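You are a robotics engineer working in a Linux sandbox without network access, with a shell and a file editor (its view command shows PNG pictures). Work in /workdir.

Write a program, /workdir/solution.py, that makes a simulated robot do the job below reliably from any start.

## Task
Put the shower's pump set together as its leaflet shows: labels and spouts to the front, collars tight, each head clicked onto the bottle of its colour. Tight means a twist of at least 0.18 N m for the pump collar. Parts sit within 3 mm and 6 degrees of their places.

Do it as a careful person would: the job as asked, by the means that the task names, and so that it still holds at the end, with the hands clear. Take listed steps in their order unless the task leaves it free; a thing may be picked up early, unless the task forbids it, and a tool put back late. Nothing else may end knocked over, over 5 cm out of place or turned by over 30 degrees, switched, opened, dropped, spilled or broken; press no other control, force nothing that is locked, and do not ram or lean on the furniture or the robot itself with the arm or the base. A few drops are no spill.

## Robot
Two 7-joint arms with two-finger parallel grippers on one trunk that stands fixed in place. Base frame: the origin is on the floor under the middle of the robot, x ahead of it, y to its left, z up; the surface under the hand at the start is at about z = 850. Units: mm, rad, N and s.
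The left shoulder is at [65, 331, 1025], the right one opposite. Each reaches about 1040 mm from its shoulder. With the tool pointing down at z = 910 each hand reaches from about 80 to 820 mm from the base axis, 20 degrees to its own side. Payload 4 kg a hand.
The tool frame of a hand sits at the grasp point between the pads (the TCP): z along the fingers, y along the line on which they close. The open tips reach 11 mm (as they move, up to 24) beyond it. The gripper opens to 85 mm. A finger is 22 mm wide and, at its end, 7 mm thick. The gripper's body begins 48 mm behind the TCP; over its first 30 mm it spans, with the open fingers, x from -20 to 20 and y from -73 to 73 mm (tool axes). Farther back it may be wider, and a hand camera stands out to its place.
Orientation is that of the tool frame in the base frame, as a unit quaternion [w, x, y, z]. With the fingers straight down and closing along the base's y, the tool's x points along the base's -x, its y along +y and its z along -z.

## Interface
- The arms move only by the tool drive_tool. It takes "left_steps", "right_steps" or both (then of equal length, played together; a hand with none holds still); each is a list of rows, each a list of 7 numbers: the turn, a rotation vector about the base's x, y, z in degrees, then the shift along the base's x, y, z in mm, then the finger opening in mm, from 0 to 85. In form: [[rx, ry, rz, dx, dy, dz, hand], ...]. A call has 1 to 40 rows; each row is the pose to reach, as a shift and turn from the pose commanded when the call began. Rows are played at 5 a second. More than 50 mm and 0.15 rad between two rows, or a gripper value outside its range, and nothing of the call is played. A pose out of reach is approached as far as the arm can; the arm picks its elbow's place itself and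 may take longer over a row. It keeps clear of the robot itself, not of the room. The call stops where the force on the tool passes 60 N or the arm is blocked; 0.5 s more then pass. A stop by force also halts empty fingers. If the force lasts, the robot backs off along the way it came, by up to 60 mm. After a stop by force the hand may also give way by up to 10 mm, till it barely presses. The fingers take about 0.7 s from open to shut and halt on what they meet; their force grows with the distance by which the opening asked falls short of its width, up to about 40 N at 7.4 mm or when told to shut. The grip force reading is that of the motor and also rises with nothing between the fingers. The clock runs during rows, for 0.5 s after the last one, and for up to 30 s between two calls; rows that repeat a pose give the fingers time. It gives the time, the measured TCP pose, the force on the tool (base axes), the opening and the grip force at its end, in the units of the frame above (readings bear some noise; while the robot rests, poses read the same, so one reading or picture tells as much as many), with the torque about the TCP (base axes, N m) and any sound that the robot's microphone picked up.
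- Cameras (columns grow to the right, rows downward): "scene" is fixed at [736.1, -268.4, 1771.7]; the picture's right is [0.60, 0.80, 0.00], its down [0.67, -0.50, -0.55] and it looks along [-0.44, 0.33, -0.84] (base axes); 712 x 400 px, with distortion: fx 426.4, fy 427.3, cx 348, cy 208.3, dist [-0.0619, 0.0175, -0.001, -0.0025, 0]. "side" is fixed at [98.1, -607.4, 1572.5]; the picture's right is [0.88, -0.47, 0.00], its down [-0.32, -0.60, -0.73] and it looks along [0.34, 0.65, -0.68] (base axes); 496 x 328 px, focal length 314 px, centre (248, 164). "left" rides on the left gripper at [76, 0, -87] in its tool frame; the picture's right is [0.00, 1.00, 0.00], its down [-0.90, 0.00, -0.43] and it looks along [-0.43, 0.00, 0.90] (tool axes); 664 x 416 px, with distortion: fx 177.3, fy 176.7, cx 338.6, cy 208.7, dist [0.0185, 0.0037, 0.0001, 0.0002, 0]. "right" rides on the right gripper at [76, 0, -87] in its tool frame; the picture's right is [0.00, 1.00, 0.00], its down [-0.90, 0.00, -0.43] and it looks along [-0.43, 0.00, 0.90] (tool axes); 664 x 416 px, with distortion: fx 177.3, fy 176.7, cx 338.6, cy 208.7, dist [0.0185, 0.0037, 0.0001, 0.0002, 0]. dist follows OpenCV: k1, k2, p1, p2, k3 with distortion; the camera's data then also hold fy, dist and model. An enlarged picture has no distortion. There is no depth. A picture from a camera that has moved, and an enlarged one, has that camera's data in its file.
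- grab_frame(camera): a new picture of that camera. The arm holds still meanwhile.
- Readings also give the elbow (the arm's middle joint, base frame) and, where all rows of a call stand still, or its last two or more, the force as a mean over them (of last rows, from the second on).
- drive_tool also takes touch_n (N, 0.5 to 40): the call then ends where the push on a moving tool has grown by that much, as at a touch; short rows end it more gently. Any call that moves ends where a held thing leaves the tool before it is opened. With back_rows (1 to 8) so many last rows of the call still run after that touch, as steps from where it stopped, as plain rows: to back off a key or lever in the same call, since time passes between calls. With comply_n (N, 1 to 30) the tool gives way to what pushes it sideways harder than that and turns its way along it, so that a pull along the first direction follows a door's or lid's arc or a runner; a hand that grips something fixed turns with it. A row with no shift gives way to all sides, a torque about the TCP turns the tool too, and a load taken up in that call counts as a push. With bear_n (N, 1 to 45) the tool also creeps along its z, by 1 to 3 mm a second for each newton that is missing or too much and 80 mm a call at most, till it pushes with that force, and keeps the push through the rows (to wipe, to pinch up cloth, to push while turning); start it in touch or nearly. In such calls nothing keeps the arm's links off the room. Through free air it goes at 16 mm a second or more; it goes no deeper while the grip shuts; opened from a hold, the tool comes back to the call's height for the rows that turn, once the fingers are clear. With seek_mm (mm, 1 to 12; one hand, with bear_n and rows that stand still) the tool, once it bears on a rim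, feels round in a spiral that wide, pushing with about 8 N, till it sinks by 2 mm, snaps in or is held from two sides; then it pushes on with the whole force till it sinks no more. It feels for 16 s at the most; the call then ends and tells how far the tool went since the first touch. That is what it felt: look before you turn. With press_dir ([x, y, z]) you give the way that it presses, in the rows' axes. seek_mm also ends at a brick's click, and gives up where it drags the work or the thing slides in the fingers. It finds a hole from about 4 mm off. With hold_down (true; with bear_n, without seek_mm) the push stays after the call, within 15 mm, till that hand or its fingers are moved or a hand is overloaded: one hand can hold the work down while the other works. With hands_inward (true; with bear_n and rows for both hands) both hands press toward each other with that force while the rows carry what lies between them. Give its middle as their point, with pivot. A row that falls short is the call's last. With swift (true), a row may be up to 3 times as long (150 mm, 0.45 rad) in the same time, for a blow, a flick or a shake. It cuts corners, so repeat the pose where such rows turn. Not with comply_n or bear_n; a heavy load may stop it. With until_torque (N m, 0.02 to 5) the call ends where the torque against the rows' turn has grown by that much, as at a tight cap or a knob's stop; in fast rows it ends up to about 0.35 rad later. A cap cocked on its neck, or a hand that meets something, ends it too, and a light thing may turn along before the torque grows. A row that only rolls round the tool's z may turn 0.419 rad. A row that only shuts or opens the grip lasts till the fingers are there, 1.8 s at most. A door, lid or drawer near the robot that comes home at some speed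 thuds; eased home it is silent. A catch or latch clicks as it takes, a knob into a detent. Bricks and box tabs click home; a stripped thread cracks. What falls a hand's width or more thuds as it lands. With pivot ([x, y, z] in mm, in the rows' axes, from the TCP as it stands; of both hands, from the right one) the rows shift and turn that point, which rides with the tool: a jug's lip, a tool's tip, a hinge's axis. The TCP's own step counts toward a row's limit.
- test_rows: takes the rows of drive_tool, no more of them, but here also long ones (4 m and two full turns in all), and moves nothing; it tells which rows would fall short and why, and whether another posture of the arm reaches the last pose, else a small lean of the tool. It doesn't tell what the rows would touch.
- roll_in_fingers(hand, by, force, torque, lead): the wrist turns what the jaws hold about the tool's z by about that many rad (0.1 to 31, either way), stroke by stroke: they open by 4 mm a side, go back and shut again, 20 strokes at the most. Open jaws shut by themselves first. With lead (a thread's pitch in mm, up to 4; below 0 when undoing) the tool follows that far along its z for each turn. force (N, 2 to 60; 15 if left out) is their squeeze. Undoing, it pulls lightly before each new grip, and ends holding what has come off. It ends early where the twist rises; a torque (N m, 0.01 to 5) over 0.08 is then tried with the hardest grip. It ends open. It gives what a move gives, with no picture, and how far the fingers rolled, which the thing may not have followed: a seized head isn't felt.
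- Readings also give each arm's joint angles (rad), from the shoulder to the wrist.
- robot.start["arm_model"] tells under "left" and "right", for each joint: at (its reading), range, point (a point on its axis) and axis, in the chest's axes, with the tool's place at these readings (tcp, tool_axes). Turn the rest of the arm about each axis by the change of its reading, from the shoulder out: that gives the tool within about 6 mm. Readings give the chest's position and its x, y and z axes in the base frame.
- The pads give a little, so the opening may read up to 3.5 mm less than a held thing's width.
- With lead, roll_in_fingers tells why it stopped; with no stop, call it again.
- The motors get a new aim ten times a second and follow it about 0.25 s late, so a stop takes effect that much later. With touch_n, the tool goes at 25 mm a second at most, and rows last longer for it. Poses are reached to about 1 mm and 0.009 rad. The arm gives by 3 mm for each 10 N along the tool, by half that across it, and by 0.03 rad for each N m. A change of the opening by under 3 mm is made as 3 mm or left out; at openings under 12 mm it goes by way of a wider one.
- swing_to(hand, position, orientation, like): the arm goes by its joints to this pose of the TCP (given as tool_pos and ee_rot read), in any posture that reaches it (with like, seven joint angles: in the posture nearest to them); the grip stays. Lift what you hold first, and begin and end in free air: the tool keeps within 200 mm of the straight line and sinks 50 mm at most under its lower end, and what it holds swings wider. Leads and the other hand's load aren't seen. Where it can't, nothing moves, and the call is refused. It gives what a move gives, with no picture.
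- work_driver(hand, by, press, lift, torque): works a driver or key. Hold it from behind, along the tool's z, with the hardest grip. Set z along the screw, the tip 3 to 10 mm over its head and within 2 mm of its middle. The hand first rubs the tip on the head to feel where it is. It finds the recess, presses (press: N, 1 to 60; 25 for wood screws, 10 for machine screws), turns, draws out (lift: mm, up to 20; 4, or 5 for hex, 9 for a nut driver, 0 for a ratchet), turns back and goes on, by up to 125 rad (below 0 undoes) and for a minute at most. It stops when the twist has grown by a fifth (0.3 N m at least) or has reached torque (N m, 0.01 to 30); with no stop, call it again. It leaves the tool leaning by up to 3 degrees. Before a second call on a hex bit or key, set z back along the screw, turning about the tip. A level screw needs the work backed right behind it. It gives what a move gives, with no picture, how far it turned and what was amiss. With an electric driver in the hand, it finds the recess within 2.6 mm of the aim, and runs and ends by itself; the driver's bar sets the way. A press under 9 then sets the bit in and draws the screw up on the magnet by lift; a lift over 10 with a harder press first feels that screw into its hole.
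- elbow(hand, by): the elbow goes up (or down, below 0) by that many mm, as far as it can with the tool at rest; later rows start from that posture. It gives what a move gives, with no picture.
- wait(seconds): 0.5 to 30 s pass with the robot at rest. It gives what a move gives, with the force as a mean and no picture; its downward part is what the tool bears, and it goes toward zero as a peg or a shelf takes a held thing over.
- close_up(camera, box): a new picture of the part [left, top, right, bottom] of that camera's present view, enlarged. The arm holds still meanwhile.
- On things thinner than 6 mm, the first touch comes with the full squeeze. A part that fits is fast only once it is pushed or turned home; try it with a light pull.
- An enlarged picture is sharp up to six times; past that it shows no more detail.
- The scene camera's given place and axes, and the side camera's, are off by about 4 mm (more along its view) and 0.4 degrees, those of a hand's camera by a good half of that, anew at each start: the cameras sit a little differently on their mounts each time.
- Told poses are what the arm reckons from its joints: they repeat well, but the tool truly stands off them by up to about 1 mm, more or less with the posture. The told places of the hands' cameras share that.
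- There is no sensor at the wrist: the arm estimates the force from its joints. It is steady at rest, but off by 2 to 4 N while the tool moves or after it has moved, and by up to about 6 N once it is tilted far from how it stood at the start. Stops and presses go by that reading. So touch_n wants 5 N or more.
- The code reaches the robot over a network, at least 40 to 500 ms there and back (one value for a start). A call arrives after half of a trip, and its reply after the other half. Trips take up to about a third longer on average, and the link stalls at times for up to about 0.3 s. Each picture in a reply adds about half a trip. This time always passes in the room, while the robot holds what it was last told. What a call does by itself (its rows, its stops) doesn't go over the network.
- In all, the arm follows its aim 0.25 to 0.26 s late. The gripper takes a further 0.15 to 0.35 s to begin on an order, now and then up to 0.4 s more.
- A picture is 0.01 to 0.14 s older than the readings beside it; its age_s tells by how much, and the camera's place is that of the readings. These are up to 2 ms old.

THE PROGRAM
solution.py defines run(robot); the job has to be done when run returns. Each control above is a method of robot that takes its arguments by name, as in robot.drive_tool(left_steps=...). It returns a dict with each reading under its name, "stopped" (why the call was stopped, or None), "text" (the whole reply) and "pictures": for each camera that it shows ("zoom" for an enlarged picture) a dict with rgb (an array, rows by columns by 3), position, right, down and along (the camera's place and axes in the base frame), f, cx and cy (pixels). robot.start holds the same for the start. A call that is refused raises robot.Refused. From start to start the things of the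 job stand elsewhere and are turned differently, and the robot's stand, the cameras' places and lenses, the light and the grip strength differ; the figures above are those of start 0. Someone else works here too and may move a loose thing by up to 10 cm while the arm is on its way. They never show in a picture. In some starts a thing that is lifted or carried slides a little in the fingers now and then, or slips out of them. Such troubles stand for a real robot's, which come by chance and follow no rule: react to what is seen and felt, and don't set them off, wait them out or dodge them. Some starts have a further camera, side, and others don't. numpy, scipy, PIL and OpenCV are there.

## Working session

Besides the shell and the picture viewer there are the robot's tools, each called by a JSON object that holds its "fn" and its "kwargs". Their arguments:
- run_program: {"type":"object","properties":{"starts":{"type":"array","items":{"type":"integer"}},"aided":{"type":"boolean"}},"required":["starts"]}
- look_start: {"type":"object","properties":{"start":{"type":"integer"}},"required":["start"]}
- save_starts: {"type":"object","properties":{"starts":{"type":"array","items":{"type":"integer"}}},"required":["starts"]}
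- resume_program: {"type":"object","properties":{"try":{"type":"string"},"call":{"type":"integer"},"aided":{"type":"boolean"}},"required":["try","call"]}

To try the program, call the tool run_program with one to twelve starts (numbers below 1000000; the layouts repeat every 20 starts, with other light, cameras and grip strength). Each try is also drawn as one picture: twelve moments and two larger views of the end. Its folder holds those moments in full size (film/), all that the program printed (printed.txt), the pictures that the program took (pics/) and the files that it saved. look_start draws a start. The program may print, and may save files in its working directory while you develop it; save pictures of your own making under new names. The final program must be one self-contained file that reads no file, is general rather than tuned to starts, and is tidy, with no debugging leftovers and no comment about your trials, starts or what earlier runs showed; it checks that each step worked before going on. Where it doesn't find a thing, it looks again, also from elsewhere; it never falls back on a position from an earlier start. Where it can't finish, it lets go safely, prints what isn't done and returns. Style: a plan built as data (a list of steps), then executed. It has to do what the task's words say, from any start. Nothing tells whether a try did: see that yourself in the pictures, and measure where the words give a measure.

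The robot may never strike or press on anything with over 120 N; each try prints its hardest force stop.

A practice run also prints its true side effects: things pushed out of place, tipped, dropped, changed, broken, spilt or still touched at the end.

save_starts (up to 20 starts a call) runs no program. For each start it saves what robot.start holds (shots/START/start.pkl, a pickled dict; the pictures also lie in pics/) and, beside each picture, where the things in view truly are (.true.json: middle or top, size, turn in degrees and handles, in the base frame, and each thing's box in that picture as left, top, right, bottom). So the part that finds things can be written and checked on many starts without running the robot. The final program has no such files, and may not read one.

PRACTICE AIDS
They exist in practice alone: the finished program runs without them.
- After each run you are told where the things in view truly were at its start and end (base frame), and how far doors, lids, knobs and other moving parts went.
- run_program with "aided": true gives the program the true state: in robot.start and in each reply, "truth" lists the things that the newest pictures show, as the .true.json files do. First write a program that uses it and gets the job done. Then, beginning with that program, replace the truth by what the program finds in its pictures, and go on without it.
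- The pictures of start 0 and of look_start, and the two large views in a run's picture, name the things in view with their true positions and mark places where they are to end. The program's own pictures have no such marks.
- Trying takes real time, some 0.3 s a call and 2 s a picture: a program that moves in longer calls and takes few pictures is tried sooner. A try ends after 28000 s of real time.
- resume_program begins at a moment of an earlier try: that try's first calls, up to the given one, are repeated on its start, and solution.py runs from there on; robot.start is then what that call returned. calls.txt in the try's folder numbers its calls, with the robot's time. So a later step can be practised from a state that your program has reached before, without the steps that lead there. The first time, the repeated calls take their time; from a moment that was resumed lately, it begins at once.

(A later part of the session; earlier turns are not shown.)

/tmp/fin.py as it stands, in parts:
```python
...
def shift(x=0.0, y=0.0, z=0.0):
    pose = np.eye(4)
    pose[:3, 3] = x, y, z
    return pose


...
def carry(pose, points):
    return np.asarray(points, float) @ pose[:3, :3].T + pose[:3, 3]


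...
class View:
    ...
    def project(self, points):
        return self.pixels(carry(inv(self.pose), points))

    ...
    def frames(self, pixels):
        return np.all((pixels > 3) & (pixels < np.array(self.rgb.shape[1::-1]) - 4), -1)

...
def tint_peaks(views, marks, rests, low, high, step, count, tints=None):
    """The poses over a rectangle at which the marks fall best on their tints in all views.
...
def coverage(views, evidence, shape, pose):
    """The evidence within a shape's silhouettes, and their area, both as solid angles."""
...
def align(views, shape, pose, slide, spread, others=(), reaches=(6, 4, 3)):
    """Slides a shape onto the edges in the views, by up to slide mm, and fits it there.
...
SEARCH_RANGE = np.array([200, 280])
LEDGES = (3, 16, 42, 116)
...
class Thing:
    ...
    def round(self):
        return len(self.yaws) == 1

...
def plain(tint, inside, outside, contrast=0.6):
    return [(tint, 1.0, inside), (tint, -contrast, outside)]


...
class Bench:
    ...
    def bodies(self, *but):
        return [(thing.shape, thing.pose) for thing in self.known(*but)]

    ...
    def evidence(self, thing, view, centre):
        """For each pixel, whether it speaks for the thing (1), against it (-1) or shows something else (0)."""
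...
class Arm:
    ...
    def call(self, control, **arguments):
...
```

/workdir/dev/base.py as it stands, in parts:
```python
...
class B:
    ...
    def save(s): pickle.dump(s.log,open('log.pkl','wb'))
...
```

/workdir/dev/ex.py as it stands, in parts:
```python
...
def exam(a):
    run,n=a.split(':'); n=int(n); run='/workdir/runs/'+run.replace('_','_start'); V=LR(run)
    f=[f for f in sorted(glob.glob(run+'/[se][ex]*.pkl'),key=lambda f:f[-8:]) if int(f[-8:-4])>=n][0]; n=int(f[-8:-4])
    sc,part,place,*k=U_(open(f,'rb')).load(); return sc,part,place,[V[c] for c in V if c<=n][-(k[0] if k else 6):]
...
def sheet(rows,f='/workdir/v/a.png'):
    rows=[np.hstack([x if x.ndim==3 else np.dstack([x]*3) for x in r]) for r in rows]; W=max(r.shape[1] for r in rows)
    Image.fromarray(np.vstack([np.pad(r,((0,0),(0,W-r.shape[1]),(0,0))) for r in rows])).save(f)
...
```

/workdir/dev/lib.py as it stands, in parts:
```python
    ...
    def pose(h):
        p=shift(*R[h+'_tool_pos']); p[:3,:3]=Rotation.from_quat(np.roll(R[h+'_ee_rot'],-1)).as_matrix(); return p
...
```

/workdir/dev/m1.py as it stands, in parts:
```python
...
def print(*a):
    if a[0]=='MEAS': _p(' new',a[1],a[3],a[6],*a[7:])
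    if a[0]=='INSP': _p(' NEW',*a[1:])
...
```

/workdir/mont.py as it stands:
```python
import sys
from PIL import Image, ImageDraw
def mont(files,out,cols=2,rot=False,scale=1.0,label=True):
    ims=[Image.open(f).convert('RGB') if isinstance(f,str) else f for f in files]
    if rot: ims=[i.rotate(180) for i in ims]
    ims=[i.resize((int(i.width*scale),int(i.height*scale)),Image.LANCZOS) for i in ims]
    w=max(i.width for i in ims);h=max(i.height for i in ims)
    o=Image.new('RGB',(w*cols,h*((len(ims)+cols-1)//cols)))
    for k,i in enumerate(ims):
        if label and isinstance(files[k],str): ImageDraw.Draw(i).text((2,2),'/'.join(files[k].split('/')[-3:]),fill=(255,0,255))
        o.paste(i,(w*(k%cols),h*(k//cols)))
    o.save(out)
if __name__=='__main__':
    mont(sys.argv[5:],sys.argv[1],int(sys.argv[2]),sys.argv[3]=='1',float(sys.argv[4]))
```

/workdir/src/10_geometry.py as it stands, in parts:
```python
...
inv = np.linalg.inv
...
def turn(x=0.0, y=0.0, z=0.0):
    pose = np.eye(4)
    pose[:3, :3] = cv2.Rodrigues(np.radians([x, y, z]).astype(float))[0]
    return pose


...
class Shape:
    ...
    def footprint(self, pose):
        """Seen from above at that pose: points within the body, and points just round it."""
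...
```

View /workdir/v/a.png

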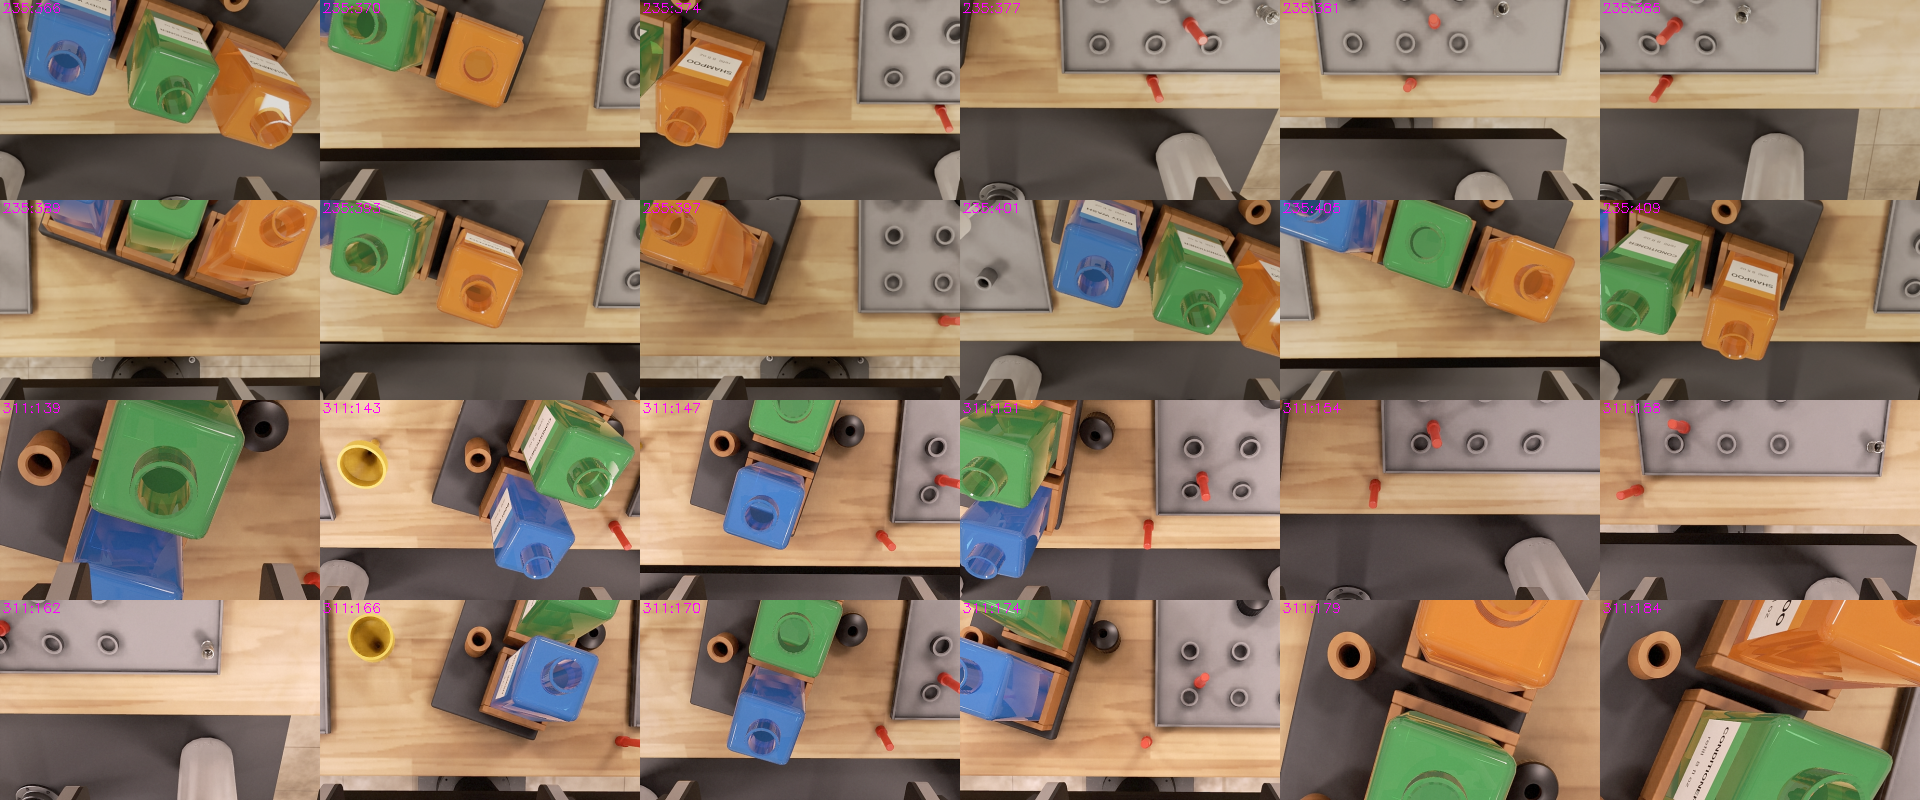

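```bash
cd /workdir/dev && cat f3.py; cat lib.py; ls ../runs/049_start311/ | grep -E "^(se|ex)" | head -20; awk '/^   # [0-9]+ /{n=$2} n>=137&&n<=320&&/^(SEEN|EXAM|FOUND|INSP)/{print n, $0}' ../runs/049_start311/out.txt
```

```text
from ex import *
import lib
lib.print=lambda *a:0
for a in sys.argv[1:]:
    a,_,at=a.partition('@'); sc,part,centre,views=exam(a); t=time.time(); close=len(views)!=6; S=sc.bench.sightings(part,views,centre,close); out=[]
    for m,p in S:
        c=carry(p,part.shape.middle)
        if all(norm(c-o[1])>20 for o in out): out.append((m,c,lean_of(p)))
    print(a,part.kind,'close'*close,f'{time.time()-t:.0f}s',*[f"{m:.2f}@{c[0]:.0f},{c[1]:.0f},{c[2]:.0f}/{l:.0f}" for k,(m,c,l) in enumerate(out) if k<3],flush=True)
import sys,glob,pickle,json,time,os
sys.path.insert(0,'/workdir')
from PIL import Image
from mont import mont
exec(compile(''.join(open(f).read() for f in sorted(glob.glob('/workdir/src/*.py'))),'ALL','exec'))
np.set_printoptions(precision=2,suppress=True,linewidth=200)
def load(run):
    log=pickle.load(open(run+'/log.pkl','rb')); files=sorted(glob.glob(run+'/pics/*zoom.png'),key=lambda f:int(os.path.basename(f).split('_')[0])); R=dict(log[0][2]); cams={}
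    def pose(h):
        p=shift(*R[h+'_tool_pos']); p[:3,:3]=Rotation.from_quat(np.roll(R[h+'_ee_rot'],-1)).as_matrix(); return p
    for h in('left','right'): cams[h]=Camera(inv(pose(h))@picture_pose(R['pictures'][h]))
    V=[];truth=R.get('truth')
    for i,e in enumerate(log[1:],1):
        n,a,r=e[:3]; R.update(r)
        if n=='close_up':
            p=dict(r['pictures']['zoom']); p['rgb']=cv2.imdecode(p['png'],1) if 'png' in p else np.array(Image.open(files[len(V)]).convert('RGB')); h=a['camera']
            if h not in cams: V.append(None); continue
            t=picture_pose(p)@inv(cams[h].told); t[:3,3]=R[h+'_tool_pos']; v=View(p,cams[h],t,R[h+'_opening']); v.side=h; v.call=i; v.opening=R[h+'_opening']; v.truth=r.get('truth'); V.append(v)
    return V,cams,truth
def draw(v,items,size=330,crop=True,pad=15):
    """items: list of (shape,pose[,others])"""
    U=[v.project(carry(it[1],Outline(v,*it).points)) for it in items]; uv=np.vstack(U)
    if not len(uv): return Image.new('RGB',(size,size))
    if crop:
        lo,hi=uv.min(0)-pad,uv.max(0)+pad; c=(lo+hi)/2; k=size/max(hi-lo); M=np.array([[k,0,size/2-k*c[0]],[0,k,size/2-k*c[1]]]); im=cv2.warpAffine(v.rgb,M,(size,size),flags=cv2.INTER_CUBIC)
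    else: k=1; M=np.eye(3)[:2]; im=v.rgb.copy()
    for u,col in zip(U,itertools.cycle([(0,255,255),(255,0,255),(255,255,0)])):
        for p in u*k+M[:,2]: im[int(round(p[1])),int(round(p[0]))]=col
    return Image.fromarray(im)
SURVEYS=sorted(glob.glob('/workdir/runs/00[78]_*'))
def dimfit(make,d0,sig,obs,pose_spread=(1,1,0,0,0,0),rounds=3,reaches=(5,3,3)):
    """obs: list of (views,pose). Fits dims by keeping the sample count fixed (make must give equal counts)."""
    d=np.array(d0,float); obs=[list(o) for o in obs]
    for it in range(rounds):
        sh=make(d); sens=[make(d+np.eye(len(d))[k]*1e-4) for k in range(len(d))]; H=np.diag(1/np.square(sig)); g=H@(d-d0); allr=[]
        for o in obs:
            o[1],_=align(o[0],sh,o[1],1,pose_spread,reaches=reaches); T=o[1]; R=[];J=[]
            for v in o[0]:
                P,t,ok=sh.contour(T,v.eye); ok&=v.frames(v.project(P)); ok[ok]=~v.hand.hides(v.tool,P[ok],v.eye,.3); ok[ok]=~sh.hides(T,P[ok],v.eye); ol=Outline(v,sh,T)
                if not ol.count: continue
                ol.match(inv(v.pose)@T,reaches[min(it,len(reaches)-1)])
                f=lambda s,T:np.sum((v.project(s.contour(T,v.eye)[0][ok])-ol.matches)*ol.normals,1)[ol.matched]
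                r=f(sh,T); R.append(r); J.append(np.array([(f(s,T)-r)/1e-4 for s in sens]+[(f(sh,nudged(T,np.eye(6)[k]*1e-4))-r)/1e-4 for k in range(6) if pose_spread[k]]).T)
            if not R: continue
            r=np.concatenate(R);J=np.vstack(J); w=1/(1+(r/(2 if it<2 else 1))**2)**2; A=J.T@(J*w[:,None]); b=J.T@(w*r); n=len(d); K=A[:n,n:]@inv(A[n:,n:]+1e-3*np.eye(len(A)-n))
            H+=A[:n,:n]-K@A[n:,:n]; g+=b[:n]-K@b[n:]; allr.append(r)
        d=d-np.linalg.solve(H,g)
    return d,np.median(abs(np.concatenate(allr))),obs
def loadcal(run):
    V,cams,T=load(run); c,things,table=pickle.load(open(run+'/state.pkl','rb'))
    for h in cams: cams[h].mount,cams[h].gains=c[h]
    return V,things,T
def toolat(run,call,h):
    R={}
    for e in pickle.load(open(run+'/log.pkl','rb'))[:call+1]: R.update(e[2])
    p=shift(*R[h+'_tool_pos']); p[:3,:3]=Rotation.from_quat(np.roll(R[h+'_ee_rot'],-1)).as_matrix(); return p,R[h+'_opening']
def dots(v,P,col=(0,255,255)):
    im=v.rgb.copy(); uv=v.project(P)
    for p in uv[v.frames(uv)]: im[int(round(p[1])),int(round(p[0]))]=col
    return Image.fromarray(im)
def plane(v,T,u,w,ur,wr,k=4,g=10,o=(0,0,0)):
    """rectify plane spanned by local axes u (right), w (up) of pose T"""
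    a,b=np.meshgrid(np.arange(*ur,1/k),np.arange(wr[1],wr[0],-1/k)); P=carry(T,a[...,None]*np.array(u)+b[...,None]*np.array(w)+o)
    im=cv2.remap(v.rgb,np.float32(v.project(P)),None,cv2.INTER_CUBIC); im=np.uint8(255*(im/255)**.6); ov=im.copy()
    for x in range(int(np.ceil(ur[0]/g))*g,int(ur[1]),g): X=int((x-ur[0])*k); cv2.line(ov,(X,0),(X,9999),(0,255,255)); cv2.putText(im,str(x),(X-8,10),0,.35,(0,0,255))
    for z in range(int(np.ceil(wr[0]/g))*g,int(wr[1]),g): Y=int((wr[1]-z)*k); cv2.line(ov,(0,Y),(9999,Y),(0,255,255)); cv2.putText(im,str(z),(0,Y+3),0,.35,(0,0,255))
    return Image.fromarray(cv2.addWeighted(im,.75,ov,.25,0))
def facing(v,T):
    d=carry(inv(T),v.eye); return unit(np.array([-d[1],d[0],0]))
class U_(pickle.Unpickler):
    def persistent_load(s,k): return {} if k in('robot','readings') else globals()[k]
def loadcp(run,n=None):
    fs=sorted(glob.glob(run+'/cp*.pkl')); f=fs[0] if n is None else [x for x in fs if int(x[-8:-4])<=n][-1]
    return U_(open(f,'rb')).load()
def loadrun(run):
    V,cams,T=load(run); sc=loadcp(run)[0]
    for h in cams: cams[h].mount,cams[h].gains=sc.arms[h].camera.mount,sc.arms[h].camera.gains
    return {v.call:v for v in V if v},sc.bench
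def fmt(p): return f"{p[:3,3]} lean {turn_vector(turn_onto(UP,p[:3,2]))[:2]} yaw {heading(p[:,0]):.1f}"
ex0187.pkl
ex0284.pkl
ex0313.pkl
ex0365.pkl
ex0421.pkl
ex0477.pkl
ex0529.pkl
ex0583.pkl
ex0640.pkl
se0152.pkl
se0163.pkl
se0175.pkl
se0198.pkl
se0212.pkl
se0224.pkl
se0236.pkl
se0276.pkl
se0296.pkl
se0341.pkl
se0353.pkl
140 INSP collar [-5.17  2.61  4.89] lean [-0.28 -0.07] yaw 0.0 0.29
175 SEEN collar [430.32  26.07 909.8 ] 0.65
187 EXAM collar [435.64  22.25 905.37] lean [-31.01 -94.81] yaw -19.3 0.31
261 INSP collar [ 0.87 -3.41  2.82] lean [-0.38 -0.08] yaw 0.0 0.28
276 SEEN collar [353.42  41.06 907.14] 0.51
284 EXAM collar [380.35 -14.64 884.19] lean [-88.92 -13.89] yaw 98.9 0.19
296 SEEN collar [383.59 -32.11 870.07] 0.55
313 EXAM collar [382.66 -26.02 850.47] lean [0. 0.] yaw 4.9 0.92
313 FOUND collar [382.66 -26.02 850.47] lean [0. 0.] yaw 4.9
```

```bash
cd /workdir && cat src/30_vision.py
```

```text
# ---------------------------------------------------------------------------
# Pictures, and how shapes are fitted to them.
# ---------------------------------------------------------------------------

EDGE_DIRECTIONS = 8
TRAY_GREY = 120.0

# Ranges of hue, saturation and value, once the trays' grey is balanced to TRAY_GREY.
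TINTS = {
    "orange": ((12, 36), (0.68, 1), (0.42, 9)),
    "amber": ((22, 48), (0.57, 1), (0.56, 9)),
    "shaded amber": ((18, 45), (0.72, 1), (0.25, 9)),
    "green": ((85, 160), (0.28, 1), (0.12, 9)),
    "blue": ((195, 245), (0.38, 1), (0.15, 9)),
    "yellow": ((35, 60), (0.68, 1), (0.2, 9)),
    "red": ((-20, 14), (0.48, 1), (0.15, 9)),
    "purple": ((255, 310), (0.35, 1), (0.1, 9)),
    "white": ((-40, 320), (0, 0.22), (0.56, 9)),
    "paper": ((-40, 320), (0, 0.3), (0.3, 9)),
    "grey": ((-40, 320), (0, 0.28), (0.15, 9)),
    "black": ((-40, 320), (0, 0.5), (0, 0.29)),
}


def picture_pose(picture):
    pose = shift(*picture["position"])
    axes = np.array([picture["right"], picture["down"], picture["along"]]).T
    pose[:3, :3] = Rotation.from_matrix(axes).as_matrix()
    return pose


def sample(image, pixels):
    column, row = np.moveaxis(np.rint(pixels).astype(int), -1, 0)
    return image[np.clip(row, 0, image.shape[0] - 1), np.clip(column, 0, image.shape[1] - 1)]


class Camera:
    """A hand camera: its mount as told and as measured, and its white balance.

    The skew is how far, as it watches the other hand work, it sees things off where that hand sees them.
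    """

    def __init__(self, told):
        self.told = self.mount = told
        self.gains = np.ones(3, np.float32)
        self.skew = np.zeros(3)


class View:
    """A close-up, with the pose and the opening that the hand had then."""

    def __init__(self, picture, camera, tool, opening):
        self.rgb, self.focus = np.asarray(picture["rgb"], np.uint8), float(picture["f"])
        self.centre = np.array([picture["cx"], picture["cy"]]) - 0.5
        self.camera, self.tool = camera, tool
        self.hand = gripper_shape(round(float(np.clip(opening, 0, 85.5)), 1))

    @property
    def pose(self):
        return self.tool @ self.camera.mount

    @property
    def eye(self):
        return self.pose[:3, 3]

    def pixels(self, seen):
        return seen[..., :2] / np.maximum(seen[..., 2:], 1.0) * self.focus + self.centre

    def project(self, points):
        return self.pixels(carry(inv(self.pose), points))

    def scale(self, point):
        """Pixels per mm at the point."""
        return self.focus / np.maximum(carry(inv(self.pose), point)[..., 2], 1.0)

    def frames(self, pixels):
        return np.all((pixels > 3) & (pixels < np.array(self.rgb.shape[1::-1]) - 4), -1)

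    def silhouette(self, shape, pose):
        mask = np.zeros(self.rgb.shape[:2], np.uint8)
        seen = inv(self.pose) @ pose
        for corners in shape.corners:
            points = carry(seen, corners)
            if points[:, 2].min() > 5:
                cv2.fillConvexPoly(mask, cv2.convexHull(np.int32(8 * self.pixels(points))), 1, shift=3)
        return mask

    def tint(self, name):
        """For each pixel, how much it looks like that colour, or like coiled wire."""
        colours = cv2.GaussianBlur(self.rgb * self.camera.gains, (0, 0), 0.6)
        if name == "wire":
            grey = np.log(colours.mean(2) + 40)
            ridges = cv2.morphologyEx(grey, cv2.MORPH_TOPHAT, cv2.getStructuringElement(cv2.MORPH_ELLIPSE, (5, 5)))
            return np.clip(4 * cv2.GaussianBlur(np.clip((ridges - 0.05) / 0.06, 0, 1), (0, 0), 2.0), 0, 1)
        hsv = cv2.cvtColor(colours / 255, cv2.COLOR_RGB2HSV)
        hsv[..., 0] = (hsv[..., 0] + 40) % 360 - 40
        low, high = np.array(TINTS[name], float).T
        return cv2.inRange(hsv, low, high) / np.float32(255)

    @functools.lru_cache(maxsize=6)
    def slopes(self):
        image = cv2.GaussianBlur(np.sqrt(self.rgb.astype(np.float32) + 8) * 20, (0, 0), 1.0)
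        return cv2.Sobel(image, -1, 1, 0) / 8, cv2.Sobel(image, -1, 0, 1) / 8

    @functools.lru_cache(maxsize=6)
    def edge_gaps(self):
        """For each pixel and direction, the distance to the nearest edge that runs that way."""
        gx, gy = self.slopes()
        xx, yy, xy = (gx * gx).sum(2), (gy * gy).sum(2), (gx * gy).sum(2)
        angle, strength = 0.5 * np.arctan2(2 * xy, xx - yy), 50 * np.sqrt(xx + yy)
        dx, dy = (np.int16(strength * part(angle)) for part in (np.cos, np.sin))
        edges = cv2.Canny(dx, dy, 110, 220, L2gradient=True) > 0
        ways = np.arange(EDGE_DIRECTIONS, dtype=np.float32) * np.float32(np.pi / EDGE_DIRECTIONS)
        blanks = [np.uint8(~(edges & (abs(np.cos(angle - way)) > 0.93))) for way in ways]
        return np.dstack([np.float16(cv2.distanceTransform(blank, cv2.DIST_L2, 3).clip(0, 99)) for blank in blanks])


class Outline:
    """Those edges of a shape that one view shows, and their matches in the picture."""

    def __init__(self, view, shape, pose, others=()):
        points, tangents, shown = shape.contour(pose, view.eye)
        shown &= view.frames(view.project(points))
        hand = [] if shape is view.hand else [(view.hand, view.tool)]
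        for body, place in [*hand, *others]:
            shown[shown] = ~body.hides(place, points[shown], view.eye, 0.3)
        shown[shown] = ~shape.hides(pose, points[shown], view.eye)
        self.view, self.count, self.votes = view, int(shown.sum()), shape.votes[shown]
        self.points, self.tangents = carry(inv(pose), points[shown]), tangents[shown] @ pose[:3, :3]
        self.doubt = np.hypot(1.0, shape.tolerance * view.scale(points[shown]))

    def trace(self, seen):
        """Pixels and normals of the edges, for a pose of the shape in the camera's frame."""
        pixels = self.view.pixels(carry(seen, self.points))
        way = unit(self.view.pixels(carry(seen, self.points + 0.1 * self.tangents)) - pixels)
        return pixels, way[:, ::-1] * (-1, 1)

    def agreement(self, pose, shifts, slack):
        """For each shift of the pose, how many samples lie within the slack (mm) of an edge."""
        normals = self.trace(inv(self.view.pose) @ pose)[1]
        way = np.rint(np.arctan2(normals[:, 1], normals[:, 0]) / np.pi * EDGE_DIRECTIONS).astype(int)
        points, gaps, sums = carry(pose, self.points), self.view.edge_gaps(), []
        reach, corner = np.maximum(1.5, slack * self.view.scale(points)), np.array(gaps.shape[1::-1]) - 1
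        for batch in np.array_split(shifts, 1 + len(shifts) * self.count // 50000):
            column, row = np.rint(self.view.project(points + batch[:, None])).clip(0, corner).astype(int).T
            sums.append(np.exp(-0.5 * (gaps[row.T, column.T, way % EDGE_DIRECTIONS] / reach) ** 2) @ self.votes)
        return np.concatenate(sums)

    def match(self, seen, reach):
        """Looks for an edge on either side of each sample, up to that many pixels away."""
        pixels, self.normals = self.trace(seen)
        steps = np.arange(-reach - 1, reach + 1.1, 0.5)
        probes = np.float32(pixels[:, None] + self.normals[:, None] * steps[:, None])
        gx, gy = (cv2.remap(slope, probes, None, cv2.INTER_LINEAR) for slope in self.view.slopes())
        nx, ny = self.normals[:, None, :1], self.normals[:, None, 1:]
        across, along = norm(gx * nx + gy * ny, axis=2), norm(gy * nx - gx * ny, axis=2)
        here = across[:, 2:-2]
        peaks = (here > across[:, 1:-3]) & (here >= across[:, 3:-1]) & (here > np.maximum(1.5, 2 * along[:, 2:-2]))
        merit = peaks * np.sqrt(here) * np.exp(-2 * (steps[2:-2] / reach) ** 2)
        each, best = np.arange(self.count), merit.argmax(1) + 2
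        before, at, after = (across[each, best + k] for k in (-2, 0, 2))
        offsets = steps[best] + np.clip(0.5 * (before - after) / (before - 2 * at + after - 1e-9), -0.5, 0.5)
        self.matches = pixels + self.normals * offsets[:, None]
        self.matched = (merit.max(1) > 0) & (self.votes == 1)

    def misses(self, seen):
        pixels = self.view.pixels(carry(seen, self.points))
        return (np.sum((pixels - self.matches) * self.normals, 1) / self.doubt)[self.matched]


def fit(outlines, seen_at, spread, reaches=(8, 5, 3, 3)):
    """The changes that lay the outlines onto their pictures' edges.

    seen_at gives, for a vector of changes, each shape's pose in its camera's frame;
    spread tells how large each change is expected to be.
    """
    spread = np.asarray(spread, float)
    axes = np.diag(spread)[spread > 0]
    shown = [index for index, outline in enumerate(outlines) if outline.count]
    amounts = np.zeros(len(axes))

    def misses(amounts):
        poses = seen_at(amounts @ axes)
        return np.concatenate([[], *(outlines[index].misses(poses[index]) for index in shown)])

    for reach in reaches:
        poses = seen_at(amounts @ axes)
        for index in shown:
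            outlines[index].match(poses[index], reach)
        now, step = misses(amounts), np.zeros(len(axes))
        slopes = np.array([(misses(amounts + 1e-4 * way) - now) / 1e-4 for way in np.eye(len(axes))])
        for _ in range(8):
            weights = 0.5 / (1 + ((now + step @ slopes) / (reach / 4)) ** 2) ** 2
            weighted = slopes * weights
            step = -np.linalg.solve(weighted @ slopes.T + np.eye(len(axes)), weighted @ now + amounts)
        amounts = amounts + step
    return amounts @ axes


def nudged(pose, change, pivot=(0, 0, 0)):
    """The pose shifted and turned in its parent's axes, about a point of its own."""
    centre = carry(pose, pivot)
    return shift(*(centre + change[:3])) @ turn(*change[3:6]) @ shift(*-centre) @ pose


def upended(shape, pose):
    return pose @ nudged(np.eye(4), (0, 0, 0, 0, 180, 0), shape.middle)


def tumbles(shape, leans):
    """Poses of a round shape with its middle at the origin, leaning by these angles in all directions."""
    for lean in leans:
        for yaw in np.linspace(0, 360, 1 + int(17 * np.sin(np.radians(lean))), endpoint=False):
            yield turn(z=yaw) @ turn(y=lean) @ shift(*-shape.middle)


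def support(outlines, pose, slack=0.4, fewest=12):
    """The share of the outlines that lies on edges of the pictures."""
    hits = sum(outline.agreement(pose, np.zeros((1, 3)), slack)[0] for outline in outlines if outline.count)
    return hits / max(fewest, sum(outline.votes.clip(0).sum() for outline in outlines))


def tint_peaks(views, marks, rests, low, high, step, count, tints=None):
    """The poses over a rectangle at which the marks fall best on their tints in all views.

    A mark is a tint, a weight and points; a rest is a pose over the base frame's origin.
    """
    pad = int(max(norm(points, axis=1).max() for _, _, points in marks) / step) + 2
    columns, rows = (int((b - a) / step) + 1 for a, b in zip(low, high))
    cells = grid(np.arange(-pad, columns + pad), np.arange(-pad, rows + pad), [0]) * step + (*low, 0)
    tints = tints or {tint: [view.tint(tint) for view in views] for tint, _, _ in marks}

    @functools.lru_cache(maxsize=None)
    def layer(tint, height):
        total, seen = 0.0, 0.3
        for view, mask in zip(views, tints[tint]):
            pixels = view.project(cells + UP * height)
            shown = view.frames(pixels)
            total, seen = total + shown * sample(mask, pixels), seen + shown
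        return np.float32(total / seen).reshape(columns + 2 * pad, rows + 2 * pad)

    scores = np.zeros((len(rests), columns, rows), np.float32)
    for score, rest in zip(scores, rests):
        for tint, weight, points in marks:
            for i, j, k in np.rint(carry(rest, points) / step).astype(int) + (pad, pad, 0):
                score += weight / len(points) * layer(tint, k * step)[i : i + columns, j : j + rows]
    best, peaks, clear = scores.max(0), [], int(10 / step) + 1
    for _ in range(count):
        i, j = np.unravel_index(best.argmax(), best.shape)
        peaks.append((best[i, j], shift(low[0] + i * step, low[1] + j * step) @ rests[scores[:, i, j].argmax()]))
        best[max(0, i - clear) : i + clear + 1, max(0, j - clear) : j + clear + 1] = -9
    return peaks


def coverage(views, evidence, shape, pose):
    """The evidence within a shape's silhouettes, and their area, both as solid angles."""
    sums = np.array([0.0, 1e-9])
    for view, weights in zip(views, evidence):
        mask = view.silhouette(shape, pose)
        if area := cv2.countNonZero(mask) / view.focus**2:
            sums += cv2.mean(weights, mask)[0] * area, area
    return sums


def fill_silhouettes(views, evidence, shape, pose):
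    """Shifts and turns a shape until its silhouettes take in the most evidence."""

    def lack(change):
        return -coverage(views, evidence, shape, nudged(pose, change, shape.middle))[0]

    change, steps = np.zeros(6), np.repeat([max(5, shape.reach / 4), 15], 3)
    for size in (1.0, -0.7, 0.3):
        simplex = change + size * np.vstack([np.zeros(6), np.diag(steps)])
        change = minimize(lack, change, method="Nelder-Mead", options={"initial_simplex": simplex, "maxfev": 150}).x
    return nudged(pose, change, shape.middle)


def balance(camera, views, points):
    """Sets the camera's white balance by the trays, which are most of what is grey at these points."""
    pixels = [view.project(points) for view in views]
    colours = np.vstack([sample(view.rgb, p[view.frames(p)]) for view, p in zip(views, pixels)]) + 1.0
    saturation = 1 - colours.min(1) / colours.max(1)
    grey = saturation < np.mean(np.percentile(saturation, (15, 70)))
    camera.gains = np.float32(TRAY_GREY / np.median(colours[grey], 0))


def outlines_of(views, shape, pose, others=()):
    return [outline for view in views if (outline := Outline(view, shape, pose, others)).count]


def best_trial(outlines, poses, shifts, slack):
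    """Of all the poses with all the shifts, the one whose outlines lie best on edges."""
    votes = np.zeros((len(poses), len(shifts))) - 1e-3 * norm(shifts, axis=1)
    for outline in outlines:
        votes += [outline.agreement(pose, shifts, slack) for pose in poses]
    pose, offset = np.unravel_index(votes.argmax(), votes.shape)
    return shift(*shifts[offset]) @ poses[pose]


def align(views, shape, pose, slide, spread, others=(), reaches=(6, 4, 3)):
    """Slides a shape onto the edges in the views, by up to slide mm, and fits it there.

    Gives the pose and its support; spread is as for fit, in the base frame's axes.
    """
    outlines = outlines_of(views, shape, pose, others)
    if not outlines:
        return pose, 0.0
    step = max(0.5, slide / 6)
    trials = [nudged(pose, (0, 0, 0, 0, 0, yaw), shape.middle) for yaw in around(2 * spread[5], 1.0)]
    pose = best_trial(outlines, trials, grid(around(slide, step), around(slide, step), [0]), step)
    eyes = np.array([inv(outline.view.pose) for outline in outlines])
    change = fit(outlines, lambda change: eyes @ nudged(pose, change, shape.middle), spread, reaches)
    pose = nudged(pose, change, shape.middle)
    return pose, support(outlines, pose)


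def calibrate(camera, finger_views, views, shape, pose):
    """Measures the camera's mount by the fingers and by a level shape seen from several sides."""
    camera.mount = camera.told
    fingers = [Outline(view, view.hand, view.tool) for view in finger_views]
    shifts = grid(span(-8.4, 8.4, 0.7), span(-8.4, 8.4, 0.7), span(-14, 14, 1.0))
    votes = sum(f.agreement(f.view.tool, shifts @ f.view.tool[:3, :3].T, 0.4) for f in fingers)
    camera.mount = mount = shift(*-shifts[votes.argmax()]) @ camera.told
    for slide in (12, 4):
        pose, _ = align(views, shape, pose, slide, (3, 3, 3, 0, 0, 2), reaches=(10, 7, 5))
    outlines = [Outline(view, shape, pose) for view in views]

    def seen_at(change):
        eye, place = inv(nudged(mount, change[:6])), nudged(pose, change[6:])
        return [eye] * len(fingers) + [eye @ inv(view.tool) @ place for view in views]

    change = fit(fingers + outlines, seen_at, (2, 2, 2, 0.3, 0.3, 0.3, 2, 2, 2, 0, 0, 1), (6, 5, 4, 3, 3))
    camera.mount, pose = nudged(mount, change[:6]), nudged(pose, change[6:])
    return pose, support(outlines, pose), np.mean([support([f], f.view.tool) for f in fingers])
```

```bash
cd /workdir/dev && cat ex.py | head -30; cat > f4.py <<'E'
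from ex import *
import lib
lib.print=lambda *a:0
# f4.py RUN:call@x,y,z : why a plainly visible part scores as it does
for a in sys.argv[1:]:
    a,_,at=a.partition('@'); sc,part,centre,views=exam(a); B=sc.bench; true=shift(*eval(at))
    area=centre[:2]-SEARCH_RANGE,centre[:2]+SEARCH_RANGE
    rests=[shift(z=B.table+3)]
    print(a,'peaks',[(round(float(s),2),np.round(p[:2,3]).tolist()) for s,p in tint_peaks(views,part.marks,rests,*area,2.0,8)])
    print(' local',[(round(float(s),2),np.round(p[:2,3]).tolist()) for s,p in tint_peaks(views,part.marks,rests,true[:2,3]-8,true[:2,3]+8,2.0,1)])
    ev=[B.evidence(part,v,centre) for v in views]; oth=B.bodies(part)
    p,sh=align(views,part.shape,true,4,(1,1,.1,.3,.3,0)); p2,sh2=align(views,part.shape,true,4,(1,1,.1,.3,.3,0),oth)
    print(' share',sh,sh2,'cov',np.divide(*coverage(views,ev,part.shape,p2)),'framed',sum(v.frames(v.project(carry(p2,part.shape.skin))).mean() for v in views))
    ims=[]
    for v,e in zip(views,ev):
        u=v.project(carry(p2,part.shape.middle)); 
        if not v.frames(u): continue
        M=np.array([[1.5,0,100-1.5*u[0]],[0,1.5,100-1.5*u[1]]]); ims.append(np.vstack([cv2.warpAffine(v.rgb,M,(200,200)),np.dstack([cv2.warpAffine(np.uint8(127+127*e),M,(200,200))]*3)]))
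    Image.fromarray(np.hstack(ims)).save('/workdir/v/a.png')
E
rm -f ../v/*.png; python f4.py 049_311:175@382.66,-26,850.5 049_311:152@382.66,-26,850.5; python f3.py 049_311:152 049_311:175
```

```text
from lib import *
import functools
@functools.lru_cache(2)
def LR(run): return loadrun(run)[0]
def exam(a):
    run,n=a.split(':'); n=int(n); run='/workdir/runs/'+run.replace('_','_start'); V=LR(run)
    f=[f for f in sorted(glob.glob(run+'/[se][ex]*.pkl'),key=lambda f:f[-8:]) if int(f[-8:-4])>=n][0]; n=int(f[-8:-4])
    sc,part,place,*k=U_(open(f,'rb')).load(); return sc,part,place,[V[c] for c in V if c<=n][-(k[0] if k else 6):]
def crop(v,im,P,mm,s=200):
    c=v.project(np.array(P,float)); kk=s/mm/v.scale(P); return cv2.warpAffine(im,np.array([[kk,0,s/2-kk*c[0]],[0,kk,s/2-kk*c[1]]]),(s,s),flags=cv2.INTER_CUBIC)
def sheet(rows,f='/workdir/v/a.png'):
    rows=[np.hstack([x if x.ndim==3 else np.dstack([x]*3) for x in r]) for r in rows]; W=max(r.shape[1] for r in rows)
    Image.fromarray(np.vstack([np.pad(r,((0,0),(0,W-r.shape[1]),(0,0))) for r in rows])).save(f)
if __name__=='__main__':
    rows=[]
    for a in sys.argv[1:]:
        a,_,at=a.partition('@'); sc,part,place,views=exam(a); P=np.array(eval(at),float) if at else place
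        views=[v for v in views if v.frames(v.project(P))][:4] or views[:1]; mm=3*part.shape.reach+10
        rows.append([crop(v,np.uint8(255*(v.rgb/255)**.7),P,mm,170) for v in views]+[crop(v,np.uint8(127+127*sc.bench.evidence(part,v,place)),P,mm,170) for v in views])
    sheet(rows)
049_311:175 peaks [(0.63, [419.0, -184.0]), (0.62, [197.0, -160.0]), (0.6, [197.0, 200.0]), (0.58, [397.0, 98.0]), (0.57, [317.0, 128.0]), (0.53, [481.0, 70.0]), (0.51, [193.0, -108.0]), (0.51, [193.0, 148.0])]
 local [(0.49, [385.0, -32.0])]
 share 0.6808251718522259 0.7951087778502971 cov 0.2358659275203797 framed 5.2272727272727275
049_311:152 peaks [(0.68, [427.0, -184.0]), (0.68, [515.0, 58.0]), (0.61, [317.0, 126.0]), (0.59, [397.0, 100.0]), (0.58, [415.0, 92.0]), (0.57, [513.0, 44.0]), (0.53, [345.0, 120.0]), (0.52, [429.0, 90.0])]
 local [(0.41, [385.0, -28.0])]
 share 0.6376694346187062 0.818816958010507 cov 0.11316434855117177 framed 5.8545454545454545
049_311:152 collar  44s 0.45@359,35,908/87 0.29@322,122,879/0 0.27@231,230,861/180
049_311:175 collar  42s 0.65@430,26,910/91 0.24@400,97,879/0 0.17@476,74,879/0
```

View /workdir/v/a.png

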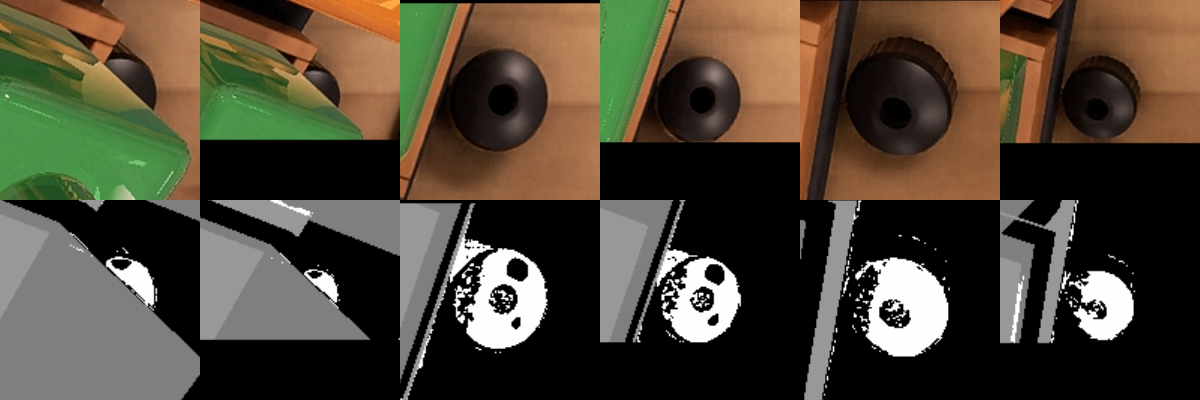

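```bash
cd /workdir/dev && cat > f5.py <<'E'
from ex import *
import lib
lib.print=lambda *a:0
for a in sys.argv[1:]:
    a,_,at=a.partition('@'); sc,part,centre,views=exam(a); B=sc.bench; true=np.array(eval(at),float); shape=part.shape
    area=centre[:2]-SEARCH_RANGE,centre[:2]+SEARCH_RANGE; ev=[B.evidence(part,v,centre) for v in views]; print(a,'edge',round(B.edge),B.caddy.pose[:2,3])
    for lean in (0,90):
        rest = shift(z=-carry(turn(y=lean), shape.skin)[:, 2].min()) @ turn(y=lean)
        yaws = range(0, 360, 360 if part.round and lean != 90 else 12)
        rests = [shift(z=B.table + ledge) @ turn(z=yaw) @ rest for ledge in LEDGES for yaw in yaws]
        marks = [(t,w,carry(inv(rest),p)) for t,w,p in plain("own", *shape.footprint(rest), 0.4)]
        F=lambda P:[(round(float(s),2),*np.round(carry(p,shape.middle)).astype(int).tolist()) for s,p in P]
        print(' ',lean,F(tint_peaks(views, marks, rests, *area, 3.0, 7, {"own": ev})),'| true',F(tint_peaks(views, marks, rests, true[:2]-15,true[:2]+15, 3.0, 1, {"own": ev})))
    sheet([[cv2.resize(v.rgb,(320,200)) for v in views],[cv2.resize(np.uint8(127+127*e),(320,200)) for e in ev]])
E
rm -f ../v/*.png; python f5.py 049_311:175@382.66,-26,850.5 049_311:152@382.66,-26,850.5; grep -n "def footprint" -A16 ../src/10_geometry.py
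```

```text
049_311:175 edge 227 [399.69  51.61]
  0 [(0.57, 193, 209, 864), (0.57, 193, 134, 877), (0.57, 193, -19, 877), (0.57, 193, -46, 877), (0.57, 193, 83, 877), (0.56, 193, -4, 877), (0.56, 193, 98, 877)] | true [(0.49, 383, -29, 864)]
  90 [(0.78, 225, 137, 882), (0.78, 198, 201, 869), (0.77, 222, -106, 869), (0.71, 225, -91, 882), (0.71, 201, 128, 882), (0.71, 201, -28, 882), (0.7, 198, -158, 869)] | true [(0.63, 382, -27, 869)]
049_311:152 edge 227 [399.69  51.61]
  0 [(0.68, 316, -166, 977), (0.66, 250, 206, 903), (0.66, 217, 233, 864), (0.66, 316, 179, 977), (0.65, 316, -106, 977), (0.65, 247, -205, 903), (0.64, 214, -85, 864)] | true [(0.41, 380, -29, 864)]
  90 [(0.76, 243, 258, 882), (0.75, 273, -33, 982), (0.74, 324, 171, 982), (0.71, 270, 77, 982), (0.71, 218, -199, 908), (0.7, 267, 243, 908), (0.7, 188, 218, 882)] | true [(0.63, 384, -28, 869)]
222:    def footprint(self, pose):
223-        """Seen from above at that pose: points within the body, and points just round it."""
224-        skin = carry(pose, self.skin)
225-        axes = [span(low - 8, high + 8, max(2.5, self.reach / 12)) for low, high in zip(skin.min(0), skin.max(0))]
226-        columns = grid(*axes).reshape(-1, len(axes[2]), 3)
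227-        gaps = self.gap(pose, columns, 9)
228-        points, gaps = columns[np.arange(len(gaps)), gaps.argmin(1)], gaps.min(1)
229-        return points[gaps < 0], points[(gaps > 2) & (gaps < 7)]
230-
231-    def hides(self, pose, points, eye, margin=-0.12):
232-        """Which points the body hides from the eye."""
233-        rays = unit(eye - points)
234-        to_middle = carry(pose, self.middle) - points
235-        nearest = np.sum(to_middle * rays, 1)
236-        tested = (norm(to_middle - rays * nearest[:, None], axis=1) < self.reach + 1) & (nearest > -self.reach)
237-        steps = np.arange(0, 2 * self.reach, min(2.5, max(1.0, self.reach / 30)))
238-        along = np.maximum(nearest[tested] - self.reach, 0.6)[:, None] + steps
```

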